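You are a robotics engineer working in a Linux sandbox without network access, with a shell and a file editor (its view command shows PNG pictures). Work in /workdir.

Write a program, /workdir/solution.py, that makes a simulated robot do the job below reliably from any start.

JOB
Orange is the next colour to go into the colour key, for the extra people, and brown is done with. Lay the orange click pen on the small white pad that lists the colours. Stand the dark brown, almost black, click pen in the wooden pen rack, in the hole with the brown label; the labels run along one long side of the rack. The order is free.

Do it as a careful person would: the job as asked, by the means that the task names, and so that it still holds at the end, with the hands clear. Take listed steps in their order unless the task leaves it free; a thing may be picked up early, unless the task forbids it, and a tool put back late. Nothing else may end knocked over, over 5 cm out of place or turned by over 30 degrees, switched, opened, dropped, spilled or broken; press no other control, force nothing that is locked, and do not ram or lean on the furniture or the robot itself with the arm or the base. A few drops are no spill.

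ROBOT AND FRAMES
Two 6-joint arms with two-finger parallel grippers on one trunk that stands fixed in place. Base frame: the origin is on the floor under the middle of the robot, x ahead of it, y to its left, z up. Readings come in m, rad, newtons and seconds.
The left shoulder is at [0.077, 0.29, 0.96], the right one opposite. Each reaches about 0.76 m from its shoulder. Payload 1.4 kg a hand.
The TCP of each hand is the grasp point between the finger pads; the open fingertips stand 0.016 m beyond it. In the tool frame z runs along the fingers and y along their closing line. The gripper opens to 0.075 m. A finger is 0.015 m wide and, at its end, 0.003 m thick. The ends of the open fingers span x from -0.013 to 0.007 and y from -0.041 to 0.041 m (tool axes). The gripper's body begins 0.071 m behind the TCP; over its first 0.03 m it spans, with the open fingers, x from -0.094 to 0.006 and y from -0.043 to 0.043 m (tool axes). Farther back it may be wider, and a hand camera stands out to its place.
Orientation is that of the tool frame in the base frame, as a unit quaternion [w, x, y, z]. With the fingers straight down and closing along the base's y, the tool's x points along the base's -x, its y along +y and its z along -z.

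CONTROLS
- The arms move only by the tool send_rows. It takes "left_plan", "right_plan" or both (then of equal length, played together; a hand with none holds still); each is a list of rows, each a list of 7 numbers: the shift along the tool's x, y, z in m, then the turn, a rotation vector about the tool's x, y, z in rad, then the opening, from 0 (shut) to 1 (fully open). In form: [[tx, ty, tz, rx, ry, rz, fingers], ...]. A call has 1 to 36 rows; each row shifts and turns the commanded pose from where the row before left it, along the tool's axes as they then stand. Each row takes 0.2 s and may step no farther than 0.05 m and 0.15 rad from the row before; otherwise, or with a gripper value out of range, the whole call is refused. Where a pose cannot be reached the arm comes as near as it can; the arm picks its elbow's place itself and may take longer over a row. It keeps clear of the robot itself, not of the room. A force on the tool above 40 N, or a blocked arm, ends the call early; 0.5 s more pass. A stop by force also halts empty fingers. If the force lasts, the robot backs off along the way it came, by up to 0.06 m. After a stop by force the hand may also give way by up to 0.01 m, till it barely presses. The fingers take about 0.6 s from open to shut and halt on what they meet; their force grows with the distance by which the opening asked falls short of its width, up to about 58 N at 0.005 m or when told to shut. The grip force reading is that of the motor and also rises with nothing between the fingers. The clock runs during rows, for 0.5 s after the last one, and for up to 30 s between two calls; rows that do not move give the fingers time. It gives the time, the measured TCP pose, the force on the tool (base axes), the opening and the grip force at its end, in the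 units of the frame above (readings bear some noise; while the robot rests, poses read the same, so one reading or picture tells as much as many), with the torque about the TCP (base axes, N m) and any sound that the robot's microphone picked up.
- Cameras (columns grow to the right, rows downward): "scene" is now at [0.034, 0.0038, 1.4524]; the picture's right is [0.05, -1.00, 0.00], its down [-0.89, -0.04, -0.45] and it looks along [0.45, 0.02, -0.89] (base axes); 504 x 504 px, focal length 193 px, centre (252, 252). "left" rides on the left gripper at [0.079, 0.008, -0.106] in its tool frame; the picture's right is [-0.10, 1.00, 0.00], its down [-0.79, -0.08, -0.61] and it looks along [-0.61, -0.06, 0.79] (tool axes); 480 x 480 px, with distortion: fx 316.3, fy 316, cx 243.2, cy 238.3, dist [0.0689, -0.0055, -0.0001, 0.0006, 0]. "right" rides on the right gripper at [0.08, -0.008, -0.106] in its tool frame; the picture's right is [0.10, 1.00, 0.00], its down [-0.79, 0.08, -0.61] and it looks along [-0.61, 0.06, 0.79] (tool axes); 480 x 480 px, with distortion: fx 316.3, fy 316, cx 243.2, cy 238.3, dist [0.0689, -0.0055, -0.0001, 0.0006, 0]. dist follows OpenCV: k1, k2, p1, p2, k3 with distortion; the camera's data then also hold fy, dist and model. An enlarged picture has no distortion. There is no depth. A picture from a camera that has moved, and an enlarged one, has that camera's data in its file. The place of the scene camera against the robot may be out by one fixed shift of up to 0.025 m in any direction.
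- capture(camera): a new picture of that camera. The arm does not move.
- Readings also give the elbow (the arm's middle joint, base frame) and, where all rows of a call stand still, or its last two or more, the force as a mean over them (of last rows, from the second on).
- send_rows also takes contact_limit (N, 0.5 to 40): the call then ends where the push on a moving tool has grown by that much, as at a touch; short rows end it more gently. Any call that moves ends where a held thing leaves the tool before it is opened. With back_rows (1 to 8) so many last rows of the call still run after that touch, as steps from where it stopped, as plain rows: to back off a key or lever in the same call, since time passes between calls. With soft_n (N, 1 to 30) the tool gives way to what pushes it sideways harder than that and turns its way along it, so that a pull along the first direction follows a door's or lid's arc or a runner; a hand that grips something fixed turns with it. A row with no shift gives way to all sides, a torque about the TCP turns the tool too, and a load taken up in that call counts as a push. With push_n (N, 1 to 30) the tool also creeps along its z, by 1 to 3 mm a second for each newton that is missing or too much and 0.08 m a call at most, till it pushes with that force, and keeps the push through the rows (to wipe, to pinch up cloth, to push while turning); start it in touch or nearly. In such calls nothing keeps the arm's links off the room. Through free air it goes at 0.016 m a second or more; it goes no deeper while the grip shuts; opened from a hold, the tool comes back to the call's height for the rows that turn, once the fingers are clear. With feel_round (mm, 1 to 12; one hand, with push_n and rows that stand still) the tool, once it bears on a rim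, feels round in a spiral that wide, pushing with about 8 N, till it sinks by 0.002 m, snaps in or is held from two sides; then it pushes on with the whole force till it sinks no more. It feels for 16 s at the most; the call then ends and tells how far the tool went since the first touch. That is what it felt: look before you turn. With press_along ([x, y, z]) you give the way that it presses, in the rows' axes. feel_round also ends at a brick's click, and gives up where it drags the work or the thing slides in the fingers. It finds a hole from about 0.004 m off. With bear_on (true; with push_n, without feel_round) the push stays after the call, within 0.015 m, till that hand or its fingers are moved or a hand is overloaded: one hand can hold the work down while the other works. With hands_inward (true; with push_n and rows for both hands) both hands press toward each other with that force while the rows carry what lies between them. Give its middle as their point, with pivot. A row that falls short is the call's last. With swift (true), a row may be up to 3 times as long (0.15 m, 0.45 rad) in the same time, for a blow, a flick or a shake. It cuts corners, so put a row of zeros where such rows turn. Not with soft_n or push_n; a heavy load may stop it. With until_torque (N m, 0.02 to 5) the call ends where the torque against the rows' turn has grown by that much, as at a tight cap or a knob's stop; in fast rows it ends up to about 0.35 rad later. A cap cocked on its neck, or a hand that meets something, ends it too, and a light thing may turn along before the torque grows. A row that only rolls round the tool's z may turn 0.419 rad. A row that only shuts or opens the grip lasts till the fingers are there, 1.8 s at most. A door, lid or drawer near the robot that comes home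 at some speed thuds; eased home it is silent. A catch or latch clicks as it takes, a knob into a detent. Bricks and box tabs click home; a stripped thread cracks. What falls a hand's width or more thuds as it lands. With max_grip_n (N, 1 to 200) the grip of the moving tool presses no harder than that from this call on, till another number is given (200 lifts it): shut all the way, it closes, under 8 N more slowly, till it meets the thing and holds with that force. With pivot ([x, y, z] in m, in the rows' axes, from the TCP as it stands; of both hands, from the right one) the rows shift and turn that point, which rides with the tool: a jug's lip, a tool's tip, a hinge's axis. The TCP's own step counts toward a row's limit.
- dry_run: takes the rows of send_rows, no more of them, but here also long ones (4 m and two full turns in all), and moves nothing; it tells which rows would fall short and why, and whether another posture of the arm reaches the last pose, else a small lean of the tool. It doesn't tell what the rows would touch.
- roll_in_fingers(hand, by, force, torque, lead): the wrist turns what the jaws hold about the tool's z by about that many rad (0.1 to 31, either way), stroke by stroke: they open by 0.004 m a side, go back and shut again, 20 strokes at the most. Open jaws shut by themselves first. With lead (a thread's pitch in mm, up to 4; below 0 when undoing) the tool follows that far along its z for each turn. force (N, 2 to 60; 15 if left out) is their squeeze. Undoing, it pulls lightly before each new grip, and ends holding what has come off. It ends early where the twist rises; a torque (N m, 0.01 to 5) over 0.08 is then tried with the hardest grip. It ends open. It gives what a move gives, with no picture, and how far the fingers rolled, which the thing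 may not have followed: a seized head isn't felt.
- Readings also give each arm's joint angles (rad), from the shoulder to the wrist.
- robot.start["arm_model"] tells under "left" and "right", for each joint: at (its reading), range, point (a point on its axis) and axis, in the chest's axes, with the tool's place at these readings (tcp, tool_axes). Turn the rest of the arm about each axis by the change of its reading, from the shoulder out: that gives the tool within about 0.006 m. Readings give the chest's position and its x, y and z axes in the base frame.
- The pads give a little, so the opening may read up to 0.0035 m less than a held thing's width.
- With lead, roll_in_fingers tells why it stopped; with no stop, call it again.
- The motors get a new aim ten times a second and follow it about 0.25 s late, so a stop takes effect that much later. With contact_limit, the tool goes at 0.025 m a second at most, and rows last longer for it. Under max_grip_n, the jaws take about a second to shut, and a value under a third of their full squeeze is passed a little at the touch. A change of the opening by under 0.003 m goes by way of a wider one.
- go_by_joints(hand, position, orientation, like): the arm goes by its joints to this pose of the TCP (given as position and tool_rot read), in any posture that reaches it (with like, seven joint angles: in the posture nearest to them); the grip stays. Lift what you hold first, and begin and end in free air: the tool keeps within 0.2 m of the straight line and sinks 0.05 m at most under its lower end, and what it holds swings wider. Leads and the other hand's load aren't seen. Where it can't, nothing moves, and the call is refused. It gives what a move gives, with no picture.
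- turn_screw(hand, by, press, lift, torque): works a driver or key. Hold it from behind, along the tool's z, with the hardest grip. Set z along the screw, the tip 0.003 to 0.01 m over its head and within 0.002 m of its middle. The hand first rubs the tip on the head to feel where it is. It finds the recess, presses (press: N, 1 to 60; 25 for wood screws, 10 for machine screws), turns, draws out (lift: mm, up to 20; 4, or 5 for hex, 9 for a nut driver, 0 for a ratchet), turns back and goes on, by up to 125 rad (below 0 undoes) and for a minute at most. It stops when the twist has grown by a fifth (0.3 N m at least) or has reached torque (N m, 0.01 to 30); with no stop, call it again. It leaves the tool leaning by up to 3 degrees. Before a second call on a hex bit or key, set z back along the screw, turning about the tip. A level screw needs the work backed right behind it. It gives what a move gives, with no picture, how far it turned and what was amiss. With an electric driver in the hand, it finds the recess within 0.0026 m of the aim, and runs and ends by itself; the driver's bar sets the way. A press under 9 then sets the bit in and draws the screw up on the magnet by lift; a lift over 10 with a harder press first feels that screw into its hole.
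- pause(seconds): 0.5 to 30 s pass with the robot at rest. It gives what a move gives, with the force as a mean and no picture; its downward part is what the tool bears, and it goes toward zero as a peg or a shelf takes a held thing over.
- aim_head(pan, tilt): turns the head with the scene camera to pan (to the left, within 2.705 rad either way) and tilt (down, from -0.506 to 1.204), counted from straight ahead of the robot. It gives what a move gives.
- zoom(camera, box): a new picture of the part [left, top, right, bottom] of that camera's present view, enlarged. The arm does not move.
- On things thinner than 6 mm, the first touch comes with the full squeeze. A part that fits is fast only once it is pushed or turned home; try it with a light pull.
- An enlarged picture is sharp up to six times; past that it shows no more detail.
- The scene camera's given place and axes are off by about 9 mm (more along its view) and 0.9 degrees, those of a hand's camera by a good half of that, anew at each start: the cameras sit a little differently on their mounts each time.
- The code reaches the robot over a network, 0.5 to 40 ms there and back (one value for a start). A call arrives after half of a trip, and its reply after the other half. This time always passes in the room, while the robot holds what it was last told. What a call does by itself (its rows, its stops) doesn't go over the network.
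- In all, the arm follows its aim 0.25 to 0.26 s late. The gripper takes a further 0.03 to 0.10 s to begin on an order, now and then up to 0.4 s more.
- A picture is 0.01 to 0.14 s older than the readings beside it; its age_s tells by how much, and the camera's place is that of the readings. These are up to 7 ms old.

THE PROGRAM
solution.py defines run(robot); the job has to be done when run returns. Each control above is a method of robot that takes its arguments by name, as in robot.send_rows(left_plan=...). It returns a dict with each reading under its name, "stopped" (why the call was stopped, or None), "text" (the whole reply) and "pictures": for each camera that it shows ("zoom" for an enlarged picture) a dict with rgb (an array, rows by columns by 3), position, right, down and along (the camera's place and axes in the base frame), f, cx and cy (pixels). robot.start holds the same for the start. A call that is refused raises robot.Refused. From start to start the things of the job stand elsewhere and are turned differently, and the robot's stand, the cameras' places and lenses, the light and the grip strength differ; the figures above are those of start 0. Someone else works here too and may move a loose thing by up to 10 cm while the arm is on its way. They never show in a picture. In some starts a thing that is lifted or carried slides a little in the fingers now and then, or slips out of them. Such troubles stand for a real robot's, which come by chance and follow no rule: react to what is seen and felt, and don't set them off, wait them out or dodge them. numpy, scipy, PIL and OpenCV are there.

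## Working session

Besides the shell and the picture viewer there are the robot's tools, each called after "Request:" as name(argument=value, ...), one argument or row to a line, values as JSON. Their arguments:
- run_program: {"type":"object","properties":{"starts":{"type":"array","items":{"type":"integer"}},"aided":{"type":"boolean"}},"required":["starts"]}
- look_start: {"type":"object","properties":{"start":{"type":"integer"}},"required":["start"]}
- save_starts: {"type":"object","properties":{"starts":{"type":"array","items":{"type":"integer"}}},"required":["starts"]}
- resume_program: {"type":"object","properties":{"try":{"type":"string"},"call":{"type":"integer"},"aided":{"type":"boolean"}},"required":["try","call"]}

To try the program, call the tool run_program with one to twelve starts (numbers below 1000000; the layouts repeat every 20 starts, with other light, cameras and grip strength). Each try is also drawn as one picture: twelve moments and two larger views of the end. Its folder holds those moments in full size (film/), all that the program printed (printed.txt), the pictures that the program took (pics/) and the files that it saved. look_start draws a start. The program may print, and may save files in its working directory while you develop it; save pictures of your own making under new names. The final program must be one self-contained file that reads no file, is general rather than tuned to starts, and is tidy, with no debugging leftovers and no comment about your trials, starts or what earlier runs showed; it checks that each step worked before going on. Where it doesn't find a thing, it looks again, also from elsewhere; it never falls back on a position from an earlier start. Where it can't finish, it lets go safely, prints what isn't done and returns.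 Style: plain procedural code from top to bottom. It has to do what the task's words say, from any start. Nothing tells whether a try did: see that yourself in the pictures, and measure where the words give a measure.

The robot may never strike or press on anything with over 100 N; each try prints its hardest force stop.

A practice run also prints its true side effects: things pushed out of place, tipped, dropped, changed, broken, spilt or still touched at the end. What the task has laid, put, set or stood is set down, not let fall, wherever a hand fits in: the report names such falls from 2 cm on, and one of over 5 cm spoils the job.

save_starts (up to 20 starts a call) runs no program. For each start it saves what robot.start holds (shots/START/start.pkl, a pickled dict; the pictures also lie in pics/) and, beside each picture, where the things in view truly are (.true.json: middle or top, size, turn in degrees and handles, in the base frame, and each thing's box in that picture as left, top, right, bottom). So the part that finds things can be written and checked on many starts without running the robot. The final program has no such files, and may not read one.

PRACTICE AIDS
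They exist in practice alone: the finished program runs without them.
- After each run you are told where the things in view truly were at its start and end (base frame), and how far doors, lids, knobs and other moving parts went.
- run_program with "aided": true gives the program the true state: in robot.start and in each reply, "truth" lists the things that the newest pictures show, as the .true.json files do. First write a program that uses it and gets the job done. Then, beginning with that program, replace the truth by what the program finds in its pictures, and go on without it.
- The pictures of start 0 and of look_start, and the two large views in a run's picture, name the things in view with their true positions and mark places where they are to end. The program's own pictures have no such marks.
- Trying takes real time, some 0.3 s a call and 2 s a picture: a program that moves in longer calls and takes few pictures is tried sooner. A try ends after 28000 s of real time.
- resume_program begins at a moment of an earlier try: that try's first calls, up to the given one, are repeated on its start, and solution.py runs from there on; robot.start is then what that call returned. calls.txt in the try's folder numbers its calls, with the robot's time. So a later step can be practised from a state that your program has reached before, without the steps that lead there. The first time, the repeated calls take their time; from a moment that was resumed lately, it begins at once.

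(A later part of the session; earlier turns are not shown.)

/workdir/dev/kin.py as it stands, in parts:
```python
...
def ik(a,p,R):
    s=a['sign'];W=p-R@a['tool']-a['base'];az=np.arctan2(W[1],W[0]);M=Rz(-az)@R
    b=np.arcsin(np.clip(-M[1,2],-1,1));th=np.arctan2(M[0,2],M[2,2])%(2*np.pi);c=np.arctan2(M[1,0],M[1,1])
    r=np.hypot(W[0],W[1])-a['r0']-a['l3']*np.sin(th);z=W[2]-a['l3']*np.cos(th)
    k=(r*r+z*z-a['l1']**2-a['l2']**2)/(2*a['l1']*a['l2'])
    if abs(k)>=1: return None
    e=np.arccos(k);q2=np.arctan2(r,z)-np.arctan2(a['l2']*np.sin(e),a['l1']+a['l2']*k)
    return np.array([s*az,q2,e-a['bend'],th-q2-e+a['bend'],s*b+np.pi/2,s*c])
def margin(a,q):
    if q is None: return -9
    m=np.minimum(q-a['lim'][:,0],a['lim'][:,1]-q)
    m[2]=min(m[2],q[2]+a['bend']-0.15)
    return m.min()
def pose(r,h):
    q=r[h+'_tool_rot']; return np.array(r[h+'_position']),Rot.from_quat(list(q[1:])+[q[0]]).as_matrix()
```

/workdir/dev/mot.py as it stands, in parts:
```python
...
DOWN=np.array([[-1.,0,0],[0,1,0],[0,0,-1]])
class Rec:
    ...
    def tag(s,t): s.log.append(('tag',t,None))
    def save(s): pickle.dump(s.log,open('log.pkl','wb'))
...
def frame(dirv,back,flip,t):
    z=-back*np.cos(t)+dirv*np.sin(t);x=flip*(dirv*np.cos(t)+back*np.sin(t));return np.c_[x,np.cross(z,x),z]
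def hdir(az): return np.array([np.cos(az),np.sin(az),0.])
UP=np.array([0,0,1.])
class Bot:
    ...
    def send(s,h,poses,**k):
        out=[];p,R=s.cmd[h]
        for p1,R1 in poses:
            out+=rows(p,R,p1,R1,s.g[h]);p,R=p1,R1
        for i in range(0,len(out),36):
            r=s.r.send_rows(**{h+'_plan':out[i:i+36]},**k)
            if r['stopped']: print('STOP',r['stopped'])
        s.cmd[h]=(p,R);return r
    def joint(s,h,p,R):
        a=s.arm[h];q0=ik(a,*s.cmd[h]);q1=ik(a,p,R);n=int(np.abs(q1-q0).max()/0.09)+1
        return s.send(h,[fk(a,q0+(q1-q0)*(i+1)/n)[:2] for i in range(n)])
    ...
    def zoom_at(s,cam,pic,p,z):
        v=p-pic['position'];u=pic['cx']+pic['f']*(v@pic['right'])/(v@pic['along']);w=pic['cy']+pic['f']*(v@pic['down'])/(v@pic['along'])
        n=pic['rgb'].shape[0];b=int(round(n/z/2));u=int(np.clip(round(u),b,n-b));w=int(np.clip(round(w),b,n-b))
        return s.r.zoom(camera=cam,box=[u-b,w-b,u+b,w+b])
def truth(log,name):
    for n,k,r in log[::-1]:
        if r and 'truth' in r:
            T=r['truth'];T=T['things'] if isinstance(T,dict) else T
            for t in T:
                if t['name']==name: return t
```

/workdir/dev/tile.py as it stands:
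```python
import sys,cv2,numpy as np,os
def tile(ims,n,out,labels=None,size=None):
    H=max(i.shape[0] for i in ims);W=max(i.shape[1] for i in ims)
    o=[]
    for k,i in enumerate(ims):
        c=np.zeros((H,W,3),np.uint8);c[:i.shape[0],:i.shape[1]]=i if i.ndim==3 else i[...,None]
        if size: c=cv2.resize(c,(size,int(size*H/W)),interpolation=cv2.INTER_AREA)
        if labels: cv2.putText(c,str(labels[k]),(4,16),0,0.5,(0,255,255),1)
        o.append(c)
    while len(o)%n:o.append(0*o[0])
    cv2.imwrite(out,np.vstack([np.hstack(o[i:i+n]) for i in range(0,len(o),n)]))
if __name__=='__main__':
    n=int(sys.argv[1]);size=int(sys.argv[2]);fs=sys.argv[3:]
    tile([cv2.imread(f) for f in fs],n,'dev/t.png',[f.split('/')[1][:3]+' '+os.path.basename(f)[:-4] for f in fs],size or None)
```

Request:
run_program(
  starts=[0],
  aided=true,
)

```text
start 0: the program ran to its end; ended at 23 s after 14 calls; force stops 0; side effects: none; picture: runs/005_start0/film.png
truly, at the start (base frame, m): orange click pen middle [0.498, -0.135, 0.765], turned 164.0 degrees; color key pad middle [0.655, -0.121, 0.763], turned 59.0 degrees; brown click pen middle [0.418, -0.001, 0.765], turned -179.0 degrees; brown rack hole top [0.412, 0.21, 0.77], turned -45.0 degrees; pen rack middle [0.403, 0.219, 0.789], turned -45.0 degrees; orange pen clip middle [0.541, -0.148, 0.772], turned to -0.0 degrees (shut 0.0, open 9.0); brown pen clip middle [0.462, 0.0, 0.772], turned to -0.0 degrees (shut 0.0, open 9.0); brown pen button middle [0.482, 0.0, 0.765], slid to -0.0 (shut 0.0, open 0.008); lime green pen button middle [0.574, 0.121, 0.765], slid to -0.0 (shut 0.0, open 0.008); blue pen button middle [0.587, 0.134, 0.765], slid to 0.0035 (shut 0.0, open 0.008); blue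 pen clip middle [0.595, 0.119, 0.769], turned to -0.0 degrees (shut 0.0, open 9.0); lime green pen clip middle [0.594, 0.116, 0.765], turned to -0.0 degrees (shut 0.0, open 9.0); coaster middle [0.438, 0.382, 0.763], turned -45.0 degrees; lime green click pen middle [0.627, 0.085, 0.765], turned -34.0 degrees; blue click pen middle [0.635, 0.097, 0.765], turned -37.0 degrees; notepad middle [0.347, 0.495, 0.763], turned -48.0 degrees
truly, at the end (base frame, m): orange click pen middle [0.498, -0.135, 0.765], turned 164.0 degrees; color key pad middle [0.655, -0.121, 0.763], turned 59.0 degrees; brown click pen middle [0.418, -0.001, 0.765], turned -179.0 degrees; brown rack hole top [0.412, 0.21, 0.77], turned -45.0 degrees; pen rack middle [0.403, 0.219, 0.789], turned -45.0 degrees; notepad middle [0.347, 0.495, 0.763], turned -48.0 degrees; yellow pencil middle [0.264, 0.568, 0.763], turned 48.0 degrees; eraser middle [0.191, 0.587, 0.766], turned 35.0 degrees; lime green pen button middle [0.574, 0.121, 0.765], slid to -0.0 (shut 0.0, open 0.008); coaster middle [0.438, 0.382, 0.763], turned -45.0 degrees; blue pen button middle [0.587, 0.134, 0.765], slid to 0.0035 (shut 0.0, open 0.008); red pen button middle [0.539, 0.24, 0.765], slid to -0.0 (shut 0.0, open 0.008); blue pen clip middle [0.595, 0.119, 0.769], turned to -0.0 degrees (shut 0.0, open 9.0); lime green pen clip middle [0.594, 0.116, 0.765], turned to -0.0 degrees (shut 0.0, open 9.0); teal pen button middle [0.522, 0.266, 0.765], slid to -0.0 (shut 0.0, open 0.008); red pen clip middle [0.548, 0.257, 0.771], turned to -0.0 degrees (shut 0.0, open 9.0)
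truly, parts that move: orange pen clip turns from 0 (shut) to 9 (open) degrees: -0 at the start, -0 to -0 on the way, -0 at the end; brown pen clip turns from 0 (shut) to 9 (open) degrees: -0 at the start, -0 to -0 on the way, -0 at the end; brown pen button slides from 0 (shut) to 8 (open) mm: -0 at the start, -0 to -0 on the way, -0 at the end; lime green pen button slides from 0 (shut) to 8 (open) mm: -0 at the start, -0 to -0 on the way, -0 at the end; blue pen button slides from 0 (shut) to 8 (open) mm: 3.5 at the start, 3.5 to 3.5 on the way, 3.5 at the end; blue pen clip turns from 0 (shut) to 9 (open) degrees: -0 at the start, -0 to -0 on the way, -0 at the end; lime green pen clip turns from 0 (shut) to 9 (open) degrees: -0 at the start, -0 to -0 on the way, -0 at the end; red pen button slides from 0 (shut) to 8 (open) mm: -0 at the start, -0 to -0 on the way, -0 at the end
<class 'list'> [{'name': 'orange click pen', 'centre': [0.498, -0.135, 0.765], 'size': [0.134, 0.01, 0.01], 'yaw': 164.0, 'tilt': 0, 'foot_top_z': [0.76, 0.77]}, {'name': 'color key pad', 'centre': [0.655, -0.121, 0.763], 'size': [0.105, 0.149, 0.007], 'yaw': 59.0, 'tilt': 0, 'foot_top_z': [0.76, 0.767]}, {'name':
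0.8068825721964702
0.7236421954181358
0.09238426665379396
```

```bash
cd /workdir; d=$(ls -d runs/* | tail -1); python3 dev/tile.py 3 0 $(ls $d/pics/*.png | tail -6)
```

```text
(no output)
```

View /workdir/dev/t.png

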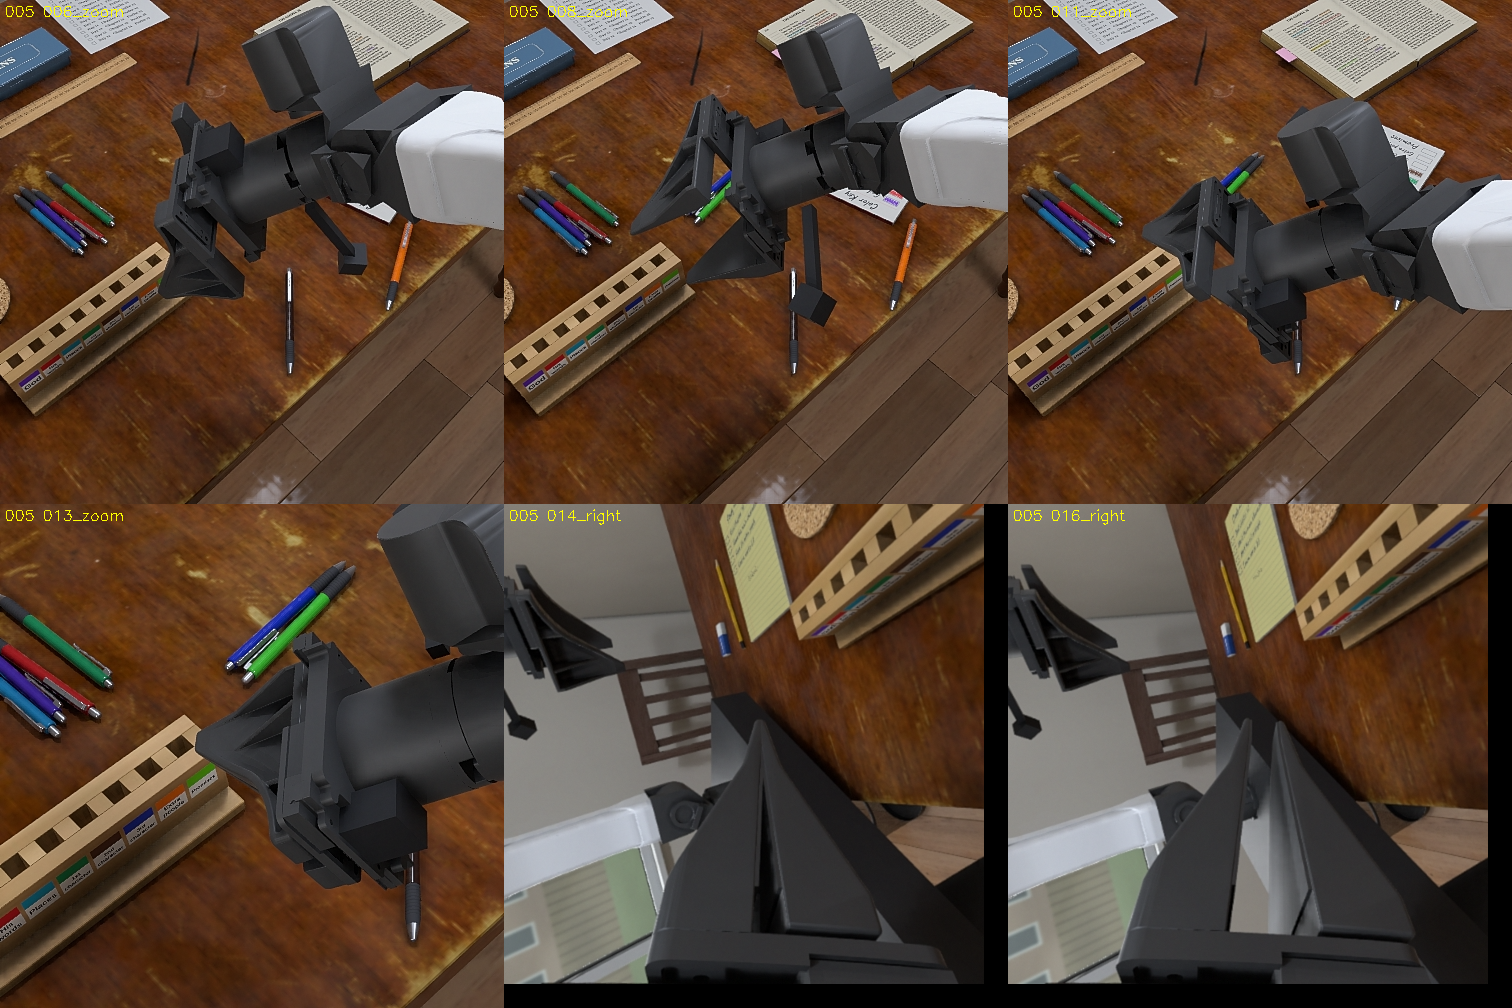

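```bash
cd /workdir; cat > solution.py <<'E'
import sys;sys.path.insert(0,'/workdir/dev')
from mot import *
PARK={'left':np.array([0.25,0.47,1.0]),'right':np.array([0.25,-0.47,1.0])}
def run(robot):
    b=Bot(robot);r=b.r
    for h in PARK: b.send(h,[(PARK[h],DOWN)])
    r.aim_head(pan=0,tilt=1.0);pic=r.capture(camera='scene')['pictures']['scene']
    r.tag('survey')
    for x,y in[(0.33,0.2),(0.33,-0.1),(0.62,0.15),(0.62,-0.22)]:
        b.zoom_at('scene',pic,np.array([x,y,0.76]),pic['rgb'].shape[0]/pic['f']*1.5)
    r.tag('rack');b.zoom_at('scene',pic,np.array(truth(r.log,'pen rack')['centre']),6)
    for name,hands in(('brown click pen',('right','left')),('orange click pen',('right',))):
        t=truth(r.log,name);c=np.array(t['centre']);d=hdir(np.radians(t['yaw']))
        for h in hands:
            best=None
            for flip in(1,-1):
                for tilt in (np.radians(18),0):
                    if flip==-1 and tilt: continue
                    R=frame(d,UP,flip,tilt);m=min(margin(b.arm[h],ik(b.arm[h],c+[0,0,z],R)) for z in(0.01,0.15))
                    s=min(m,0.2)+0.05*tilt
                    if best is None or s>best[0]: best=(s,R)
            if best[0]<0.05: continue
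            R=best[1];b.g[h]=1.0
            b.joint(h,c+[0,0,0.2],R)
            for z,g in((0.14,1.0),(0.07,1.0),(0.04,0.45)):
                b.g[h]=g;b.send(h,[(c+[0,0,z],R)]);r.pause(seconds=0.5);r.tag((name,h,z));r.capture(camera=h)
            b.send(h,[(c+[0,0,0.2],R)]);b.joint(h,PARK[h],DOWN)
    r.save()
E
```

```text
(no output)
```

Request:
run_program(
  starts=[0,1,2,3],
  aided=true,
)

```text
start 0: the program ran to its end; ended at 6 s after 9 calls; force stops 0; side effects: none; picture: runs/006_start0/film.png
truly, at the start (base frame, m): orange click pen middle [0.498, -0.135, 0.765], turned 164.0 degrees; color key pad middle [0.655, -0.121, 0.763], turned 59.0 degrees; brown click pen middle [0.418, -0.001, 0.765], turned -179.0 degrees; brown rack hole top [0.412, 0.21, 0.77], turned -45.0 degrees; pen rack middle [0.403, 0.219, 0.789], turned -45.0 degrees; orange pen clip middle [0.541, -0.148, 0.772], turned to -0.0 degrees (shut 0.0, open 9.0); brown pen clip middle [0.462, 0.0, 0.772], turned to -0.0 degrees (shut 0.0, open 9.0); brown pen button middle [0.482, 0.0, 0.765], slid to -0.0 (shut 0.0, open 0.008); lime green pen button middle [0.574, 0.121, 0.765], slid to -0.0 (shut 0.0, open 0.008); blue pen button middle [0.587, 0.134, 0.765], slid to 0.0035 (shut 0.0, open 0.008); blue pen clip middle [0.595, 0.119, 0.769], turned to -0.0 degrees (shut 0.0, open 9.0); lime green pen clip middle [0.594, 0.116, 0.765], turned to -0.0 degrees (shut 0.0, open 9.0); coaster middle [0.438, 0.382, 0.763], turned -45.0 degrees; lime green click pen middle [0.627, 0.085, 0.765], turned -34.0 degrees; blue click pen middle [0.635, 0.097, 0.765], turned -37.0 degrees; notepad middle [0.347, 0.495, 0.763], turned -48.0 degrees
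truly, at the end (base frame, m): orange click pen middle [0.498, -0.135, 0.765], turned 164.0 degrees; color key pad middle [0.655, -0.121, 0.763], turned 59.0 degrees; brown click pen middle [0.418, -0.001, 0.765], turned -179.0 degrees; brown rack hole top [0.412, 0.21, 0.77], turned -45.0 degrees; yellow pencil middle [0.264, 0.568, 0.763], turned 48.0 degrees; notepad middle [0.347, 0.495, 0.763], turned -48.0 degrees; eraser middle [0.191, 0.587, 0.766], turned 35.0 degrees; coaster middle [0.438, 0.382, 0.763], turned -45.0 degrees; pen rack middle [0.403, 0.219, 0.789], turned -45.0 degrees; teal pen clip middle [0.53, 0.285, 0.769], turned to -0.0 degrees (shut 0.0, open 9.0); teal pen button middle [0.522, 0.266, 0.765], slid to -0.0 (shut 0.0, open 0.008); teal click pen middle [0.564, 0.314, 0.765], turned 49.0 degrees; purple pen button middle [0.535, 0.264, 0.765], slid to -0.0 (shut 0.0, open 0.008); purple pen clip middle [0.553, 0.274, 0.769], turned to -0.0 degrees (shut 0.0, open 9.0); red pen clip middle [0.548, 0.257, 0.771], turned to -0.0 degrees (shut 0.0, open 9.0); purple click pen middle [0.578, 0.311, 0.765], turned 48.0 degrees
truly, parts that move: orange pen clip turns from 0 (shut) to 9 (open) degrees: -0 at the start, -0 to -0 on the way, -0 at the end; brown pen clip turns from 0 (shut) to 9 (open) degrees: -0 at the start, -0 to -0 on the way, -0 at the end; brown pen button slides from 0 (shut) to 8 (open) mm: -0 at the start, -0 to -0 on the way, -0 at the end; lime green pen button slides from 0 (shut) to 8 (open) mm: -0 at the start, -0 to -0 on the way, -0 at the end; blue pen button slides from 0 (shut) to 8 (open) mm: 3.5 at the start, 3.5 to 3.5 on the way, 3.5 at the end; blue pen clip turns from 0 (shut) to 9 (open) degrees: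 -0 at the start, -0 to -0 on the way, -0 at the end; lime green pen clip turns from 0 (shut) to 9 (open) degrees: -0 at the start, -0 to -0 on the way, -0 at the end; teal pen clip turns from 0 (shut) to 9 (open) degrees: -0 at the start, -0 to -0 on the way, -0 at the end

start 1: the program ran to its end; ended at 44 s after 33 calls; force stops 0; side effects: none; picture: runs/006_start1/film.png
truly, at the start (base frame, m): orange click pen middle [0.49, -0.087, 0.765], turned -58.0 degrees; color key pad middle [0.64, -0.278, 0.763], turned 42.0 degrees; brown click pen middle [0.443, 0.029, 0.765], turned -151.0 degrees; brown rack hole top [0.377, 0.175, 0.77], turned -45.0 degrees; pen rack middle [0.368, 0.184, 0.789], turned -45.0 degrees; brown pen clip middle [0.482, 0.051, 0.772], turned to -0.0 degrees (shut 0.0, open 9.0); orange pen clip middle [0.467, -0.049, 0.772], turned to -0.0 degrees (shut 0.0, open 9.0); brown pen button middle [0.499, 0.06, 0.765], slid to -0.0 (shut 0.0, open 0.008); orange pen button middle [0.457, -0.033, 0.765], slid to -0.0 (shut 0.0, open 0.008); teal pen button middle [0.487, 0.231, 0.765], slid to -0.0 (shut 0.0, open 0.008); purple pen button middle [0.5, 0.229, 0.765], slid to -0.0 (shut 0.0, open 0.008); red pen clip middle [0.512, 0.222, 0.771], turned to -0.0 degrees (shut 0.0, open 9.0); lime green pen button middle [0.539, 0.085, 0.765], slid to -0.0 (shut 0.0, open 0.008); teal pen clip middle [0.495, 0.249, 0.769], turned to -0.0 degrees (shut 0.0, open 9.0); blue pen button middle [0.551, 0.099, 0.765], slid to 0.0035 (shut 0.0, open 0.008); purple pen clip middle [0.518, 0.239, 0.769], turned to -0.0 degrees (shut 0.0, open 9.0)
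truly, at the end (base frame, m): orange click pen middle [0.49, -0.087, 0.765], turned -58.0 degrees; color key pad middle [0.64, -0.278, 0.763], turned 42.0 degrees; brown click pen middle [0.443, 0.029, 0.765], turned -151.0 degrees; brown rack hole top [0.377, 0.175, 0.77], turned -45.0 degrees; yellow pencil middle [0.229, 0.533, 0.763], turned 48.0 degrees; notepad middle [0.311, 0.46, 0.763], turned -48.0 degrees; coaster middle [0.403, 0.346, 0.763], turned -45.0 degrees; pen rack middle [0.368, 0.184, 0.789], turned -45.0 degrees; teal pen clip middle [0.495, 0.249, 0.769], turned to -0.0 degrees (shut 0.0, open 9.0); teal pen button middle [0.487, 0.231, 0.765], slid to -0.0 (shut 0.0, open 0.008); teal click pen middle [0.529, 0.279, 0.765], turned 49.0 degrees; purple pen button middle [0.5, 0.229, 0.765], slid to -0.0 (shut 0.0, open 0.008); purple pen clip middle [0.518, 0.239, 0.769], turned to -0.0 degrees (shut 0.0, open 9.0); purple click pen middle [0.543, 0.276, 0.765], turned 48.0 degrees; red pen clip middle [0.512, 0.222, 0.771], turned to -0.0 degrees (shut 0.0, open 9.0); red click pen middle [0.543, 0.255, 0.765], turned 52.0 degrees
truly, parts that move: brown pen clip turns from 0 (shut) to 9 (open) degrees: -0 at the start, -0 to -0 on the way, -0 at the end; orange pen clip turns from 0 (shut) to 9 (open) degrees: -0 at the start, -0 to -0 on the way, -0 at the end; brown pen button slides from 0 (shut) to 8 (open) mm: -0 at the start, -0 to -0 on the way, -0 at the end; orange pen button slides from 0 (shut) to 8 (open) mm: -0 at the start, -0 to -0 on the way, -0 at the end; teal pen button slides from 0 (shut) to 8 (open) mm: -0 at the start, -0 to -0 on the way, -0 at the end; purple pen button slides from 0 (shut) to 8 (open) mm: -0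 at the start, -0 to -0 on the way, -0 at the end; red pen clip turns from 0 (shut) to 9 (open) degrees: -0 at the start, -0 to -0 on the way, -0 at the end; lime green pen button slides from 0 (shut) to 8 (open) mm: -0 at the start, -0 to -0 on the way, -0 at the end

start 2: the program ran to its end; ended at 47 s after 45 calls; force stops 0; side effects: none; picture: runs/006_start2/film.png
truly, at the start (base frame, m): orange click pen middle [0.413, -0.107, 0.765], turned -155.0 degrees; color key pad middle [0.605, -0.232, 0.763], turned -6.0 degrees; brown click pen middle [0.332, -0.028, 0.765], turned -81.0 degrees; brown rack hole top [0.342, 0.139, 0.77], turned -45.0 degrees; pen rack middle [0.332, 0.148, 0.789], turned -45.0 degrees; brown pen clip middle [0.326, 0.016, 0.772], turned to -0.0 degrees (shut 0.0, open 9.0); brown pen button middle [0.323, 0.035, 0.765], slid to -0.0 (shut 0.0, open 0.008); red pen button middle [0.468, 0.169, 0.765], slid to -0.0 (shut 0.0, open 0.008); teal pen button middle [0.451, 0.195, 0.765], slid to -0.0 (shut 0.0, open 0.008); teal pen clip middle [0.459, 0.214, 0.769], turned to -0.0 degrees (shut 0.0, open 9.0); lime green pen button middle [0.503, 0.05, 0.765], slid to -0.0 (shut 0.0, open 0.008); green pen button middle [0.497, 0.164, 0.765], slid to 0.0035 (shut 0.0, open 0.008); blue pen button middle [0.516, 0.063, 0.765], slid to 0.0035 (shut 0.0, open 0.008); orange pen clip middle [0.454, -0.088, 0.772], turned to -0.0 degrees (shut 0.0, open 9.0); blue pen clip middle [0.525, 0.049, 0.769], turned to -0.0 degrees (shut 0.0, open 9.0); green pen clip middle [0.512, 0.172, 0.769], turned to -0.0 degrees (shut 0.0, open 9.0)
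truly, at the end (base frame, m): orange click pen middle [0.413, -0.107, 0.765], turned -155.0 degrees; color key pad middle [0.605, -0.232, 0.763], turned -6.0 degrees; brown click pen middle [0.332, -0.028, 0.765], turned -81.0 degrees; brown rack hole top [0.342, 0.139, 0.77], turned -45.0 degrees; coaster middle [0.368, 0.311, 0.763], turned -45.0 degrees; teal pen clip middle [0.459, 0.214, 0.769], turned to -0.0 degrees (shut 0.0, open 9.0); teal click pen middle [0.494, 0.243, 0.765], turned 49.0 degrees; purple click pen middle [0.508, 0.241, 0.765], turned 48.0 degrees; purple pen clip middle [0.482, 0.203, 0.769], turned to -0.0 degrees (shut 0.0, open 9.0); teal pen button middle [0.451, 0.195, 0.765], slid to -0.0 (shut 0.0, open 0.008); red pen clip middle [0.477, 0.186, 0.771], turned to -0.0 degrees (shut 0.0, open 9.0); purple pen button middle [0.465, 0.193, 0.765], slid to -0.0 (shut 0.0, open 0.008); red click pen middle [0.507, 0.219, 0.765], turned 52.0 degrees; red pen button middle [0.468, 0.169, 0.765], slid to -0.0 (shut 0.0, open 0.008); pen rack middle [0.332, 0.148, 0.789], turned -45.0 degrees; green click pen middle [0.536, 0.209, 0.765], turned 49.0 degrees
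truly, parts that move: brown pen clip turns from 0 (shut) to 9 (open) degrees: -0 at the start, -0 to -0 on the way, -0 at the end; brown pen button slides from 0 (shut) to 8 (open) mm: -0 at the start, -0 to -0 on the way, -0 at the end; red pen button slides from 0 (shut) to 8 (open) mm: -0 at the start, -0 to -0 on the way, -0 at the end; teal pen button slides from 0 (shut) to 8 (open) mm: -0 at the start, -0 to -0 on the way, -0 at the end; teal pen clip turns from 0 (shut) to 9 (open) degrees: -0 at the start, -0 to -0 on the way, -0 at the end; lime green pen button slides from 0 (shut) to 8 (open) mm: -0 at the start, -0 to -0 on the way, -0 at the end; green pen button slides from 0 (shut) to 8 (open) mm: 3.5 at the start, 3.5 to 3.5 on the way, 3.5 at the end; blue pen button slides from 0 (shut) to 8 (open) mm: 3.5 at the start, 3.5 to 3.5 on the way, 3.5 at the end

start 3: the program ran to its end; ended at 41 s after 33 calls; force stops 0; side effects: none; picture: runs/006_start3/film.png
truly, at the start (base frame, m): orange click pen middle [0.441, -0.024, 0.765], turned 87.0 degrees; color key pad middle [0.593, -0.262, 0.763], turned 95.0 degrees; brown click pen middle [0.316, 0.056, 0.765], turned 124.0 degrees; brown rack hole top [0.377, 0.175, 0.77], turned -45.0 degrees; pen rack middle [0.368, 0.184, 0.789], turned -45.0 degrees; brown pen clip middle [0.341, 0.019, 0.772], turned to -0.0 degrees (shut 0.0, open 9.0); orange pen button middle [0.437, -0.088, 0.765], slid to -0.0 (shut 0.0, open 0.008); brown pen button middle [0.352, 0.003, 0.765], slid to -0.0 (shut 0.0, open 0.008); orange pen clip middle [0.438, -0.069, 0.772], turned to -0.0 degrees (shut 0.0, open 9.0); red pen button middle [0.503, 0.204, 0.765], slid to -0.0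 (shut 0.0, open 0.008); lime green pen button middle [0.539, 0.085, 0.765], slid to -0.0 (shut 0.0, open 0.008); green pen button middle [0.532, 0.199, 0.765], slid to 0.0035 (shut 0.0, open 0.008); blue pen button middle [0.551, 0.099, 0.765], slid to 0.0035 (shut 0.0, open 0.008); coaster middle [0.403, 0.346, 0.763], turned -45.0 degrees; blue pen clip middle [0.56, 0.084, 0.769], turned to -0.0 degrees (shut 0.0, open 9.0); green pen clip middle [0.547, 0.207, 0.769], turned to -0.0 degrees (shut 0.0, open 9.0)
truly, at the end (base frame, m): orange click pen middle [0.441, -0.024, 0.765], turned 87.0 degrees; color key pad middle [0.593, -0.262, 0.763], turned 95.0 degrees; brown click pen middle [0.316, 0.056, 0.765], turned 124.0 degrees; brown rack hole top [0.377, 0.175, 0.77], turned -45.0 degrees; notepad middle [0.311, 0.46, 0.763], turned -48.0 degrees; yellow pencil middle [0.229, 0.533, 0.763], turned 48.0 degrees; eraser middle [0.156, 0.552, 0.766], turned 35.0 degrees; coaster middle [0.403, 0.346, 0.763], turned -45.0 degrees; pen rack middle [0.368, 0.184, 0.789], turned -45.0 degrees; teal pen clip middle [0.495, 0.249, 0.769], turned to -0.0 degrees (shut 0.0, open 9.0); teal pen button middle [0.487, 0.231, 0.765], slid to -0.0 (shut 0.0, open 0.008); teal click pen middle [0.529, 0.279, 0.765], turned 49.0 degrees; purple pen button middle [0.5, 0.229, 0.765], slid to -0.0 (shut 0.0, open 0.008); purple click pen middle [0.543, 0.276, 0.765], turned 48.0 degrees; purple pen clip middle [0.518, 0.239, 0.769], turned to -0.0 degrees (shut 0.0, open 9.0); red pen clip middle [0.512, 0.222, 0.771], turned to -0.0 degrees (shut 0.0, open 9.0)
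truly, parts that move: brown pen clip turns from 0 (shut) to 9 (open) degrees: -0 at the start, -0 to -0 on the way, -0 at the end; orange pen button slides from 0 (shut) to 8 (open) mm: -0 at the start, -0 to -0 on the way, -0 at the end; brown pen button slides from 0 (shut) to 8 (open) mm: -0 at the start, -0 to -0 on the way, -0 at the end; orange pen clip turns from 0 (shut) to 9 (open) degrees: -0 at the start, -0 to -0 on the way, -0 at the end; red pen button slides from 0 (shut) to 8 (open) mm: -0 at the start, -0 to -0 on the way, -0 at the end; lime green pen button slides from 0 (shut) to 8 (open) mm: -0 at the start, -0 to -0 on the way, -0 at the end; green pen button slides from 0 (shut) to 8 (open) mm: 3.5 at the start, 3.5 to 3.5 on the way, 3.5 at the end; blue pen button slides from 0 (shut) to 8 (open) mm: 3.5 at the start, 3.5 to 3.5 on the way, 3.5 at the end
```

```bash
cd /workdir; cat > dev/vis.py <<'E'
import numpy as np,cv2,pickle
def load(d): return pickle.load(open(d+'/log.pkl','rb'))
def tagged(log):
    tag=None;last=None
    for n,k,r in log:
        if n=='tag': tag=k;continue
        if 'left_position' in r: last=r
        if n in('capture','zoom'): yield tag,k['camera'],list(r['pictures'].values())[0],last
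def cam(p):
    R=np.array([p['right'],p['down'],p['along']],float);u,_,v=np.linalg.svd(R)
    return dict(R=u@v,c=np.array(p['position'],float),K=np.array([[p['f'],0,p['cx']],[0,p.get('fy',p['f']),p['cy']],[0,0,1.]]),D=np.array(p.get('dist',np.zeros(5)),float),rgb=p['rgb'])
def proj(c,P):
    P=np.asarray(P,float);v=(P-c['c'])@c['R'].T;x=v[...,:2]/np.maximum(v[...,2:],1e-3);r2=np.minimum((x**2).sum(-1,keepdims=True),4)
    x=x*(1+c['D'][0]*r2+c['D'][1]*r2**2);return x*np.diag(c['K'])[:2]+c['K'][:2,2]
def ortho(c,x0,x1,y0,y1,res,z=0.76):
    X,Y=np.meshgrid(np.arange(x1,x0,-res),np.arange(y1,y0,-res),indexing='ij');uv=(proj(c,np.stack([X,Y,0*X+z],-1))-0.5).astype(np.float32)
    h,w=c['rgb'].shape[:2];ok=(uv[...,0]>0)&(uv[...,0]<w-1)&(uv[...,1]>0)&(uv[...,1]<h-1)
    return cv2.remap(c['rgb'],uv[...,0],uv[...,1],cv2.INTER_LINEAR),ok
E
cat > dev/an2.py <<'E'
import sys;sys.path.insert(0,'dev')
from vis import *;from tile import tile
log=load('runs/006_start2');B=(0.15,0.75,-0.35,0.35,0.0014)
M=None;ims=[]
for tag,c,p,last in tagged(log):
    if tag=='survey':
        o,ok=ortho(cam(p),*B);M=o if M is None else np.where(ok[...,None],o,M)
    elif c!='scene' and len(ims)<7: ims.append(p['rgb'][...,::-1]);
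tile([M[...,::-1]]+ims,4,'dev/t.png')
E
python3 dev/an2.py
```

```text
(no output)
```

View /workdir/dev/t.png

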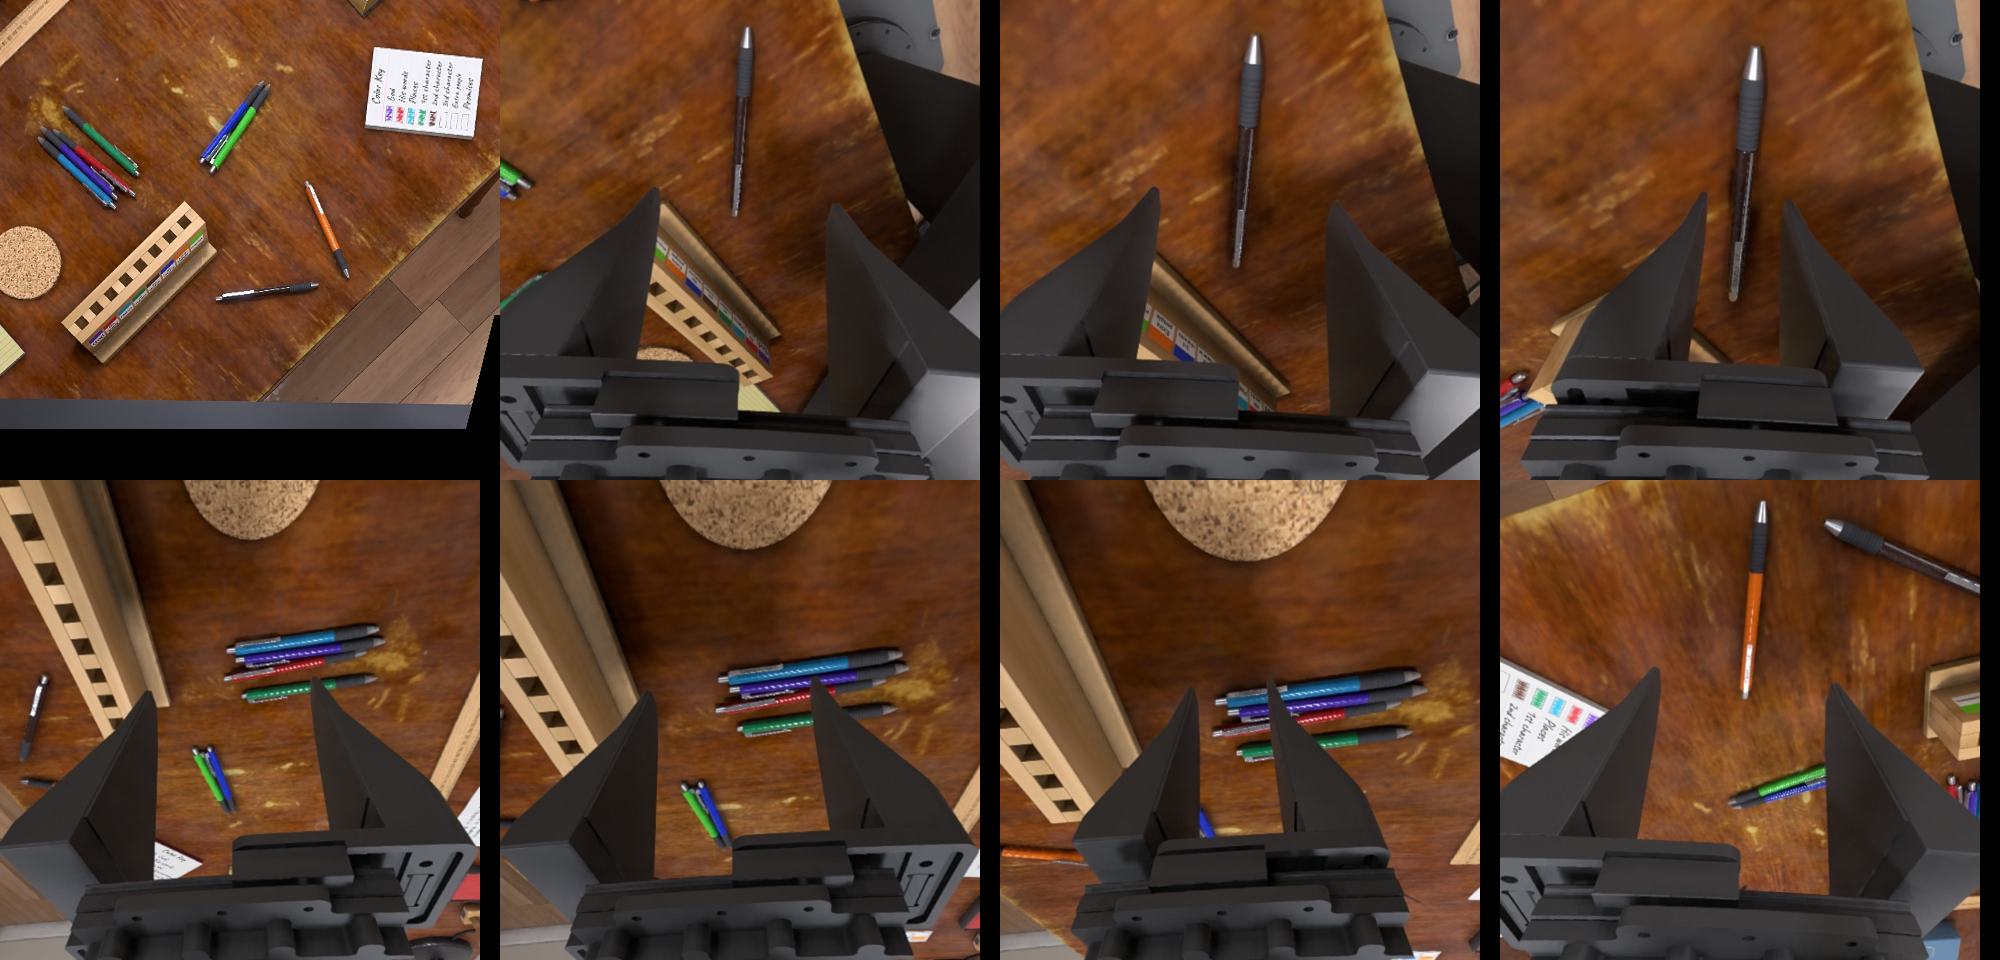

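```bash
cd /workdir; python3 - <<'E'
import sys;sys.path.insert(0,'dev')
from vis import *
log=load('runs/006_start2')
for n,k,r in log[8:]:
    if r and 'left_position' in r:
        print(n,[ (a,len(b)) for a,b in k.items() if 'plan' in a],r['left_position'],r['left_joint angles'],r['right_position'],[l for l in r['text'].split('\n') if not l.startswith(('left_','right_','chest','head','time','left joints','right joints'))])
E
```

```text
send_rows [('right_plan', 17)] [0.249, 0.4708, 1.0005] [-0.627, 0.063, 0.0, 1.679, 1.395, 1.581, -0.621] [0.3298, -0.0261, 0.9678] []
send_rows [('right_plan', 2)] [0.2491, 0.4708, 1.0005] [-0.627, 0.063, 0.0, 1.679, 1.395, 1.581, -0.621] [0.3326, -0.0244, 0.9112] []
pause [] [0.2491, 0.4708, 1.0005] [-0.627, 0.063, 0.0, 1.679, 1.395, 1.581, -0.621] [0.332, -0.0247, 0.9105] []
send_rows [('right_plan', 2)] [0.2492, 0.4708, 1.0006] [-0.627, 0.063, 0.0, 1.679, 1.395, 1.581, -0.621] [0.3323, -0.023, 0.839] []
pause [] [0.2492, 0.4708, 1.0006] [-0.627, 0.063, 0.0, 1.679, 1.395, 1.581, -0.621] [0.332, -0.0229, 0.839] []
send_rows [('right_plan', 1)] [0.2489, 0.4707, 1.0007] [-0.627, 0.063, 0.0, 1.679, 1.396, 1.581, -0.621] [0.3307, -0.0243, 0.8072] []
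pause [] [0.2489, 0.4707, 1.0007] [-0.627, 0.063, 0.0, 1.679, 1.396, 1.581, -0.621] [0.3307, -0.0244, 0.8071] []
send_rows [('right_plan', 5)] [0.249, 0.4707, 1.0007] [-0.627, 0.063, 0.0, 1.679, 1.396, 1.581, -0.621] [0.331, -0.0291, 0.9576] []
send_rows [('right_plan', 17)] [0.2491, 0.4708, 1.0008] [-0.627, 0.063, 0.0, 1.677, 1.396, 1.581, -0.623] [0.2512, -0.469, 1.0004] []
send_rows [('left_plan', 18)] [0.415, 0.2374, 1.0031] [0.237, 0.504, 0.0, 1.096, 1.529, 1.567, -0.557] [0.251, -0.469, 1.0004] ['left hand out of reach, approached as far as the arm can: row 11 (row 11: joint 4 at its end (1 is at the shoulder); short by 0.034 m and 0.087 rad)']
send_rows [('left_plan', 2)] [0.4167, 0.2359, 0.9391] [0.239, 0.501, 0.0, 1.358, 1.281, 1.567, -0.552] [0.2509, -0.4689, 1.0004] []
pause [] [0.4159, 0.2361, 0.9383] [0.241, 0.501, 0.0, 1.361, 1.281, 1.567, -0.552] [0.2509, -0.4689, 1.0004] []
send_rows [('left_plan', 2)] [0.4206, 0.2355, 0.8746] [0.239, 0.541, 0.0, 1.553, 1.026, 1.567, -0.55] [0.2509, -0.4689, 1.0004] []
pause [] [0.4205, 0.2355, 0.8746] [0.239, 0.541, 0.0, 1.555, 1.026, 1.567, -0.55] [0.2508, -0.4689, 1.0004] []
send_rows [('left_plan', 1)] [0.4214, 0.2357, 0.8431] [0.237, 0.585, 0.0, 1.618, 0.918, 1.567, -0.55] [0.2508, -0.4689, 1.0003] []
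pause [] [0.4214, 0.2357, 0.8431] [0.237, 0.585, 0.0, 1.618, 0.918, 1.567, -0.55] [0.2507, -0.4689, 1.0003] []
send_rows [('left_plan', 5)] [0.4163, 0.2377, 0.9954] [0.236, 0.51, 0.0, 1.119, 1.506, 1.567, -0.553] [0.2507, -0.4689, 1.0003] []
send_rows [('left_plan', 18)] [0.4177, 0.3001, 1.0045] [0.066, 0.489, 0.0, 1.114, 1.527, 1.571, -0.579] [0.2507, -0.4688, 1.0003] ['left hand out of reach, approached as far as the arm can: row 2 (row 2: joint 4 at its end (1 is at the shoulder); short by 0.01 m and 0.017 rad)']
send_rows [('right_plan', 13)] [0.4169, 0.3007, 1.004] [0.065, 0.489, 0.0, 1.119, 1.527, 1.571, -0.579] [0.4184, -0.1038, 0.9656] []
send_rows [('right_plan', 2)] [0.4169, 0.3006, 1.0039] [0.066, 0.489, 0.0, 1.119, 1.527, 1.571, -0.579] [0.4144, -0.105, 0.9023] []
pause [] [0.4169, 0.3006, 1.004] [0.066, 0.487, 0.0, 1.119, 1.527, 1.571, -0.579] [0.4143, -0.1052, 0.902] []
send_rows [('right_plan', 2)] [0.4169, 0.3006, 1.004] [0.066, 0.487, 0.0, 1.119, 1.527, 1.571, -0.579] [0.4154, -0.104, 0.8456] []
pause [] [0.4168, 0.3006, 1.004] [0.066, 0.487, 0.0, 1.119, 1.527, 1.571, -0.579] [0.4149, -0.1047, 0.8451] []
send_rows [('right_plan', 1)] [0.4168, 0.3006, 1.004] [0.066, 0.487, 0.0, 1.119, 1.527, 1.571, -0.579] [0.4131, -0.1061, 0.8125] []
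pause [] [0.4168, 0.3006, 1.004] [0.066, 0.487, 0.0, 1.119, 1.527, 1.571, -0.579] [0.413, -0.1061, 0.8126] []
send_rows [('right_plan', 5)] [0.4167, 0.3006, 1.004] [0.066, 0.487, 0.0, 1.119, 1.527, 1.571, -0.579] [0.4192, -0.1028, 0.9644] []
send_rows [('right_plan', 13)] [0.4166, 0.3006, 1.0041] [0.066, 0.487, 0.0, 1.119, 1.527, 1.571, -0.579] [0.2522, -0.4705, 0.9995] []
```

```bash
cd /workdir; cat >> dev/vis.py <<'E'
from scipy.optimize import least_squares
from scipy.spatial.transform import Rotation as Rot
RES=0.001;X1,Y1,NX,NY=0.85,0.55,750,1050
def gridpts(z=0.76):
    X,Y=np.meshgrid(X1-RES*np.arange(NX),Y1-RES*np.arange(NY),indexing='ij');return np.stack([X,Y,0*X+z],-1)
G=gridpts()
def top(c,blur=0):
    uv=(proj(c,G)-0.5).astype(np.float32);h,w=c['rgb'].shape[:2];ok=(uv[...,0]>0)&(uv[...,0]<w-1)&(uv[...,1]>0)&(uv[...,1]<h-1)&((G-c['c'])@c['R'][2]>0.03)
    im=cv2.GaussianBlur(c['rgb'],(0,0),blur) if blur else c['rgb']
    return cv2.remap(im,uv[...,0],uv[...,1],cv2.INTER_LINEAR),ok
def wood(im):
    f=im.astype(np.float32)+4;return (f[...,2]/f[...,0]<0.55)&(f[...,1]/f[...,0]<0.85)
def grain(im,ok):
    ok=cv2.erode((ok&wood(cv2.GaussianBlur(im,(0,0),1))).astype(np.uint8),np.ones((5,5))).astype(np.float32)
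    g=np.log(im[...,:2].astype(np.float32).sum(-1)+20)
    sm=lambda a,s:cv2.GaussianBlur(a*ok,(0,0),s)/(cv2.GaussianBlur(ok,(0,0),s)+1e-4)
    b=sm(g,1.0)-sm(g,4);return b/np.sqrt(sm(b*b,8)+1e-4)*ok,ok
def register(c,ref,verbose=False):
    c=dict(c);c0=dict(c)
    for search in(45,10,4):
        im,ok=top(c,1.0);ok&=np.linalg.norm(G-c['c'],axis=-1)<3*(c['c'][2]-0.76);g,ok=grain(im,ok);h=16;P=[];U=[];S=[]
        cover=cv2.blur(ok,(2*h+1,2*h+1));step=int(np.clip(np.sqrt((cover>0.8).sum()/150),6,24))
        for i in range(h+search,NX-h-search,step):
            for j in range(h+search,NY-h-search,step):
                if cover[i,j]<0.8: continue
                m=cv2.matchTemplate(ref[i-h-search:i+h+search+1,j-h-search:j+h+search+1],g[i-h:i+h+1,j-h:j+h+1],cv2.TM_CCORR)/(2*h+1)**2
                a,b=np.unravel_index(m.argmax(),m.shape)
                if not(0<a<2*search and 0<b<2*search) or m[a,b]<0.15: continue
                da=(m[a+1,b]-m[a-1,b])/(2*(2*m[a,b]-m[a+1,b]-m[a-1,b]));db=(m[a,b+1]-m[a,b-1])/(2*(2*m[a,b]-m[a,b+1]-m[a,b-1]))
                U.append(G[i,j]);P.append(G[i,j]-RES*np.array([a+da-search,b+db-search,0]));S.append(m[a,b])
        if len(P)<8: return None
        P=np.array(P);U=np.array(U)
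        H,inl=cv2.findHomography(U[:,:2]*1000,P[:,:2]*1000,cv2.RANSAC,2.5 if search>20 else 1.2,maxIters=5000)
        if H is None: return None
        inl=inl[:,0]>0;rays=(U[inl]-c['c'])@c['R'].T
        def mk(x): return dict(c,R=c0['R']@Rot.from_rotvec(x[:3]).as_matrix().T,c=c0['c']+x[3:])
        def res(x):
            k=mk(x);d=rays@k['R'];Q=k['c']+d*((0.76-k['c'][2])/d[:,2:]);return np.r_[((Q-P[inl])[:,:2]/0.0005).ravel(),x[:3]/0.08,x[3:]/0.03]
        s=least_squares(res,np.zeros(6),loss='soft_l1');c=mk(s.x)
        if verbose: print('   ',search,len(P),inl.sum(),np.round(np.median(np.array(S)[inl]),2),np.round(np.sqrt(np.mean(s.fun[:-6]**2))*0.5,2),np.degrees(s.x[:3]).round(1),(s.x[3:]*1000).round(1))
    c['x']=s.x;c['n']=(inl.sum(),len(P));c['rms']=np.sqrt(np.mean(s.fun[:-6]**2))*0.5
    return c
def mosaic(cams):
    M=np.zeros((NX,NY,3),np.uint8);OK=np.zeros((NX,NY),bool)
    for c in cams:
        o,ok=top(c);M[ok]=o[ok];OK|=ok
    return M,OK
E
cat > dev/an3.py <<'E'
import sys,time;sys.path.insert(0,'dev')
from vis import *;from tile import tile;from kin import *
np.set_printoptions(precision=4,suppress=True,linewidth=200)
for d in sys.argv[1:]:
    log=load(d);T=list(tagged(log));M,OK=mosaic([cam(p) for t,c,p,l in T if t=='survey']);ref,_=grain(M,OK);print(d)
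    for t,cn,p,l in T:
        if cn=='scene':continue
        t0=time.time();c0=cam(p);c=register(c0,ref)
        if c is None: print(t,'fail');continue
        tcp,R=pose(l,cn);tc=c['c']+c['R'].T@c0['R']@(tcp-c0['c'])
        print(t,c['n'],round(c['rms'],2),'rot',np.degrees(c['x'][:3]).round(1),'cam',(c['x'][3:]*1000).round(1),'tcp',((tc-tcp)*1000).round(1),round(time.time()-t0,1))
E
python3 dev/an3.py runs/006_start{1,2,3}
```

```text
runs/006_start1
('brown click pen', 'left', 0.14) (np.int64(136), 146) 0.18 rot [ 0.9 -0.4 -4.6] cam [ 31.1 -11.5   1.7] tcp [29.4 -4.   0.6] 1.3
('brown click pen', 'left', 0.07) (np.int64(144), 151) 0.21 rot [ 0.9 -0.6 -4.6] cam [ 31.  -10.7   3.3] tcp [29.4 -3.4  2.1] 1.4
('brown click pen', 'left', 0.04) (np.int64(129), 134) 0.17 rot [ 0.9 -0.6 -4.6] cam [ 31.  -10.6   3.8] tcp [29.6 -3.2  2.5] 1.1
('orange click pen', 'right', 0.14) (np.int64(155), 160) 0.23 rot [ 2.6 -1.  -0.6] cam [ 18.5   8.8 -15. ] tcp [ 21.   13.7 -11.6] 1.1
('orange click pen', 'right', 0.07) (np.int64(140), 156) 0.25 rot [ 2.5 -1.  -0.6] cam [ 18.2   8.5 -13.9] tcp [ 20.8  13.2 -10.6] 1.0
('orange click pen', 'right', 0.04) (np.int64(125), 149) 0.21 rot [ 2.6 -0.9 -0.5] cam [ 18.7   8.3 -13.7] tcp [ 21.1  13.2 -10.4] 1.4
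runs/006_start2
('brown click pen', 'right', 0.14) (np.int64(122), 133) 0.32 rot [-2.9  1.3 -1.8] cam [10.2 -2.5  3.6] tcp [10.1 -7.4  0.2] 1.4
('brown click pen', 'right', 0.07) (np.int64(132), 152) 0.32 rot [-3.   1.4 -1.7] cam [11.3 -3.7  2.4] tcp [10.9 -8.6 -1. ] 1.1
('brown click pen', 'right', 0.04) (np.int64(129), 138) 0.33 rot [-3.   1.3 -1.8] cam [10.8 -3.9  1.8] tcp [10.7 -8.9 -1.7] 1.0
('brown click pen', 'left', 0.14) (np.int64(168), 174) 0.5 rot [-0.2 -1.1  0.3] cam [ 9.4 10.8  7.9] tcp [11.8 10.6  9.2] 1.3
('brown click pen', 'left', 0.07) (np.int64(155), 157) 0.41 rot [-0.3 -1.1  0.1] cam [ 9.8 10.1  6.8] tcp [11.9  9.7  8.2] 1.3
('brown click pen', 'left', 0.04) (np.int64(146), 148) 0.38 rot [-0.3 -1.  -0. ] cam [10.3 10.3  7.2] tcp [12.1  9.7  8.4] 1.6
('orange click pen', 'right', 0.14) (np.int64(146), 153) 0.28 rot [-1.9  2.1 -2.2] cam [14.4 -2.4  4.7] tcp [11.8 -8.6  1.1] 1.5
('orange click pen', 'right', 0.07) (np.int64(150), 158) 0.2 rot [-1.9  2.2 -2.2] cam [14.5 -3.1  5.2] tcp [11.9 -9.2  1.3] 1.4
('orange click pen', 'right', 0.04) (np.int64(164), 170) 0.21 rot [-1.8  2.2 -2. ] cam [15.2 -3.6  4.4] tcp [12.4 -9.3  0.7] 1.4
runs/006_start3
('brown click pen', 'right', 0.14) (np.int64(148), 151) 0.22 rot [-2.2 -0.8  4.4] cam [-10.6   9.5  -8.9] tcp [-6.4  7.2 -7.2] 1.5
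('brown click pen', 'right', 0.07) (np.int64(132), 143) 0.26 rot [-2.4 -0.8  4.4] cam [-10.4   9.4  -8.2] tcp [-6.3  6.7 -6.4] 1.2
('brown click pen', 'right', 0.04) (np.int64(142), 148) 0.28 rot [-2.5 -0.8  4.5] cam [-10.8   9.4  -7.7] tcp [-6.5  6.5 -5.8] 1.5
('brown click pen', 'left', 0.14) (np.int64(148), 151) 0.19 rot [-1.4  2.4  3.7] cam [-4.5 19.9  5.8] tcp [-4.3 19.8  5.9] 1.3
('brown click pen', 'left', 0.07) (np.int64(153), 164) 0.24 rot [-1.5  2.4  3.6] cam [-4.7 20.3  6.4] tcp [-4.5 20.1  6.6] 1.3
('brown click pen', 'left', 0.04) (np.int64(162), 167) 0.21 rot [-1.4  2.3  3.6] cam [-4.7 20.5  7. ] tcp [-4.4 20.5  7.1] 1.4
```

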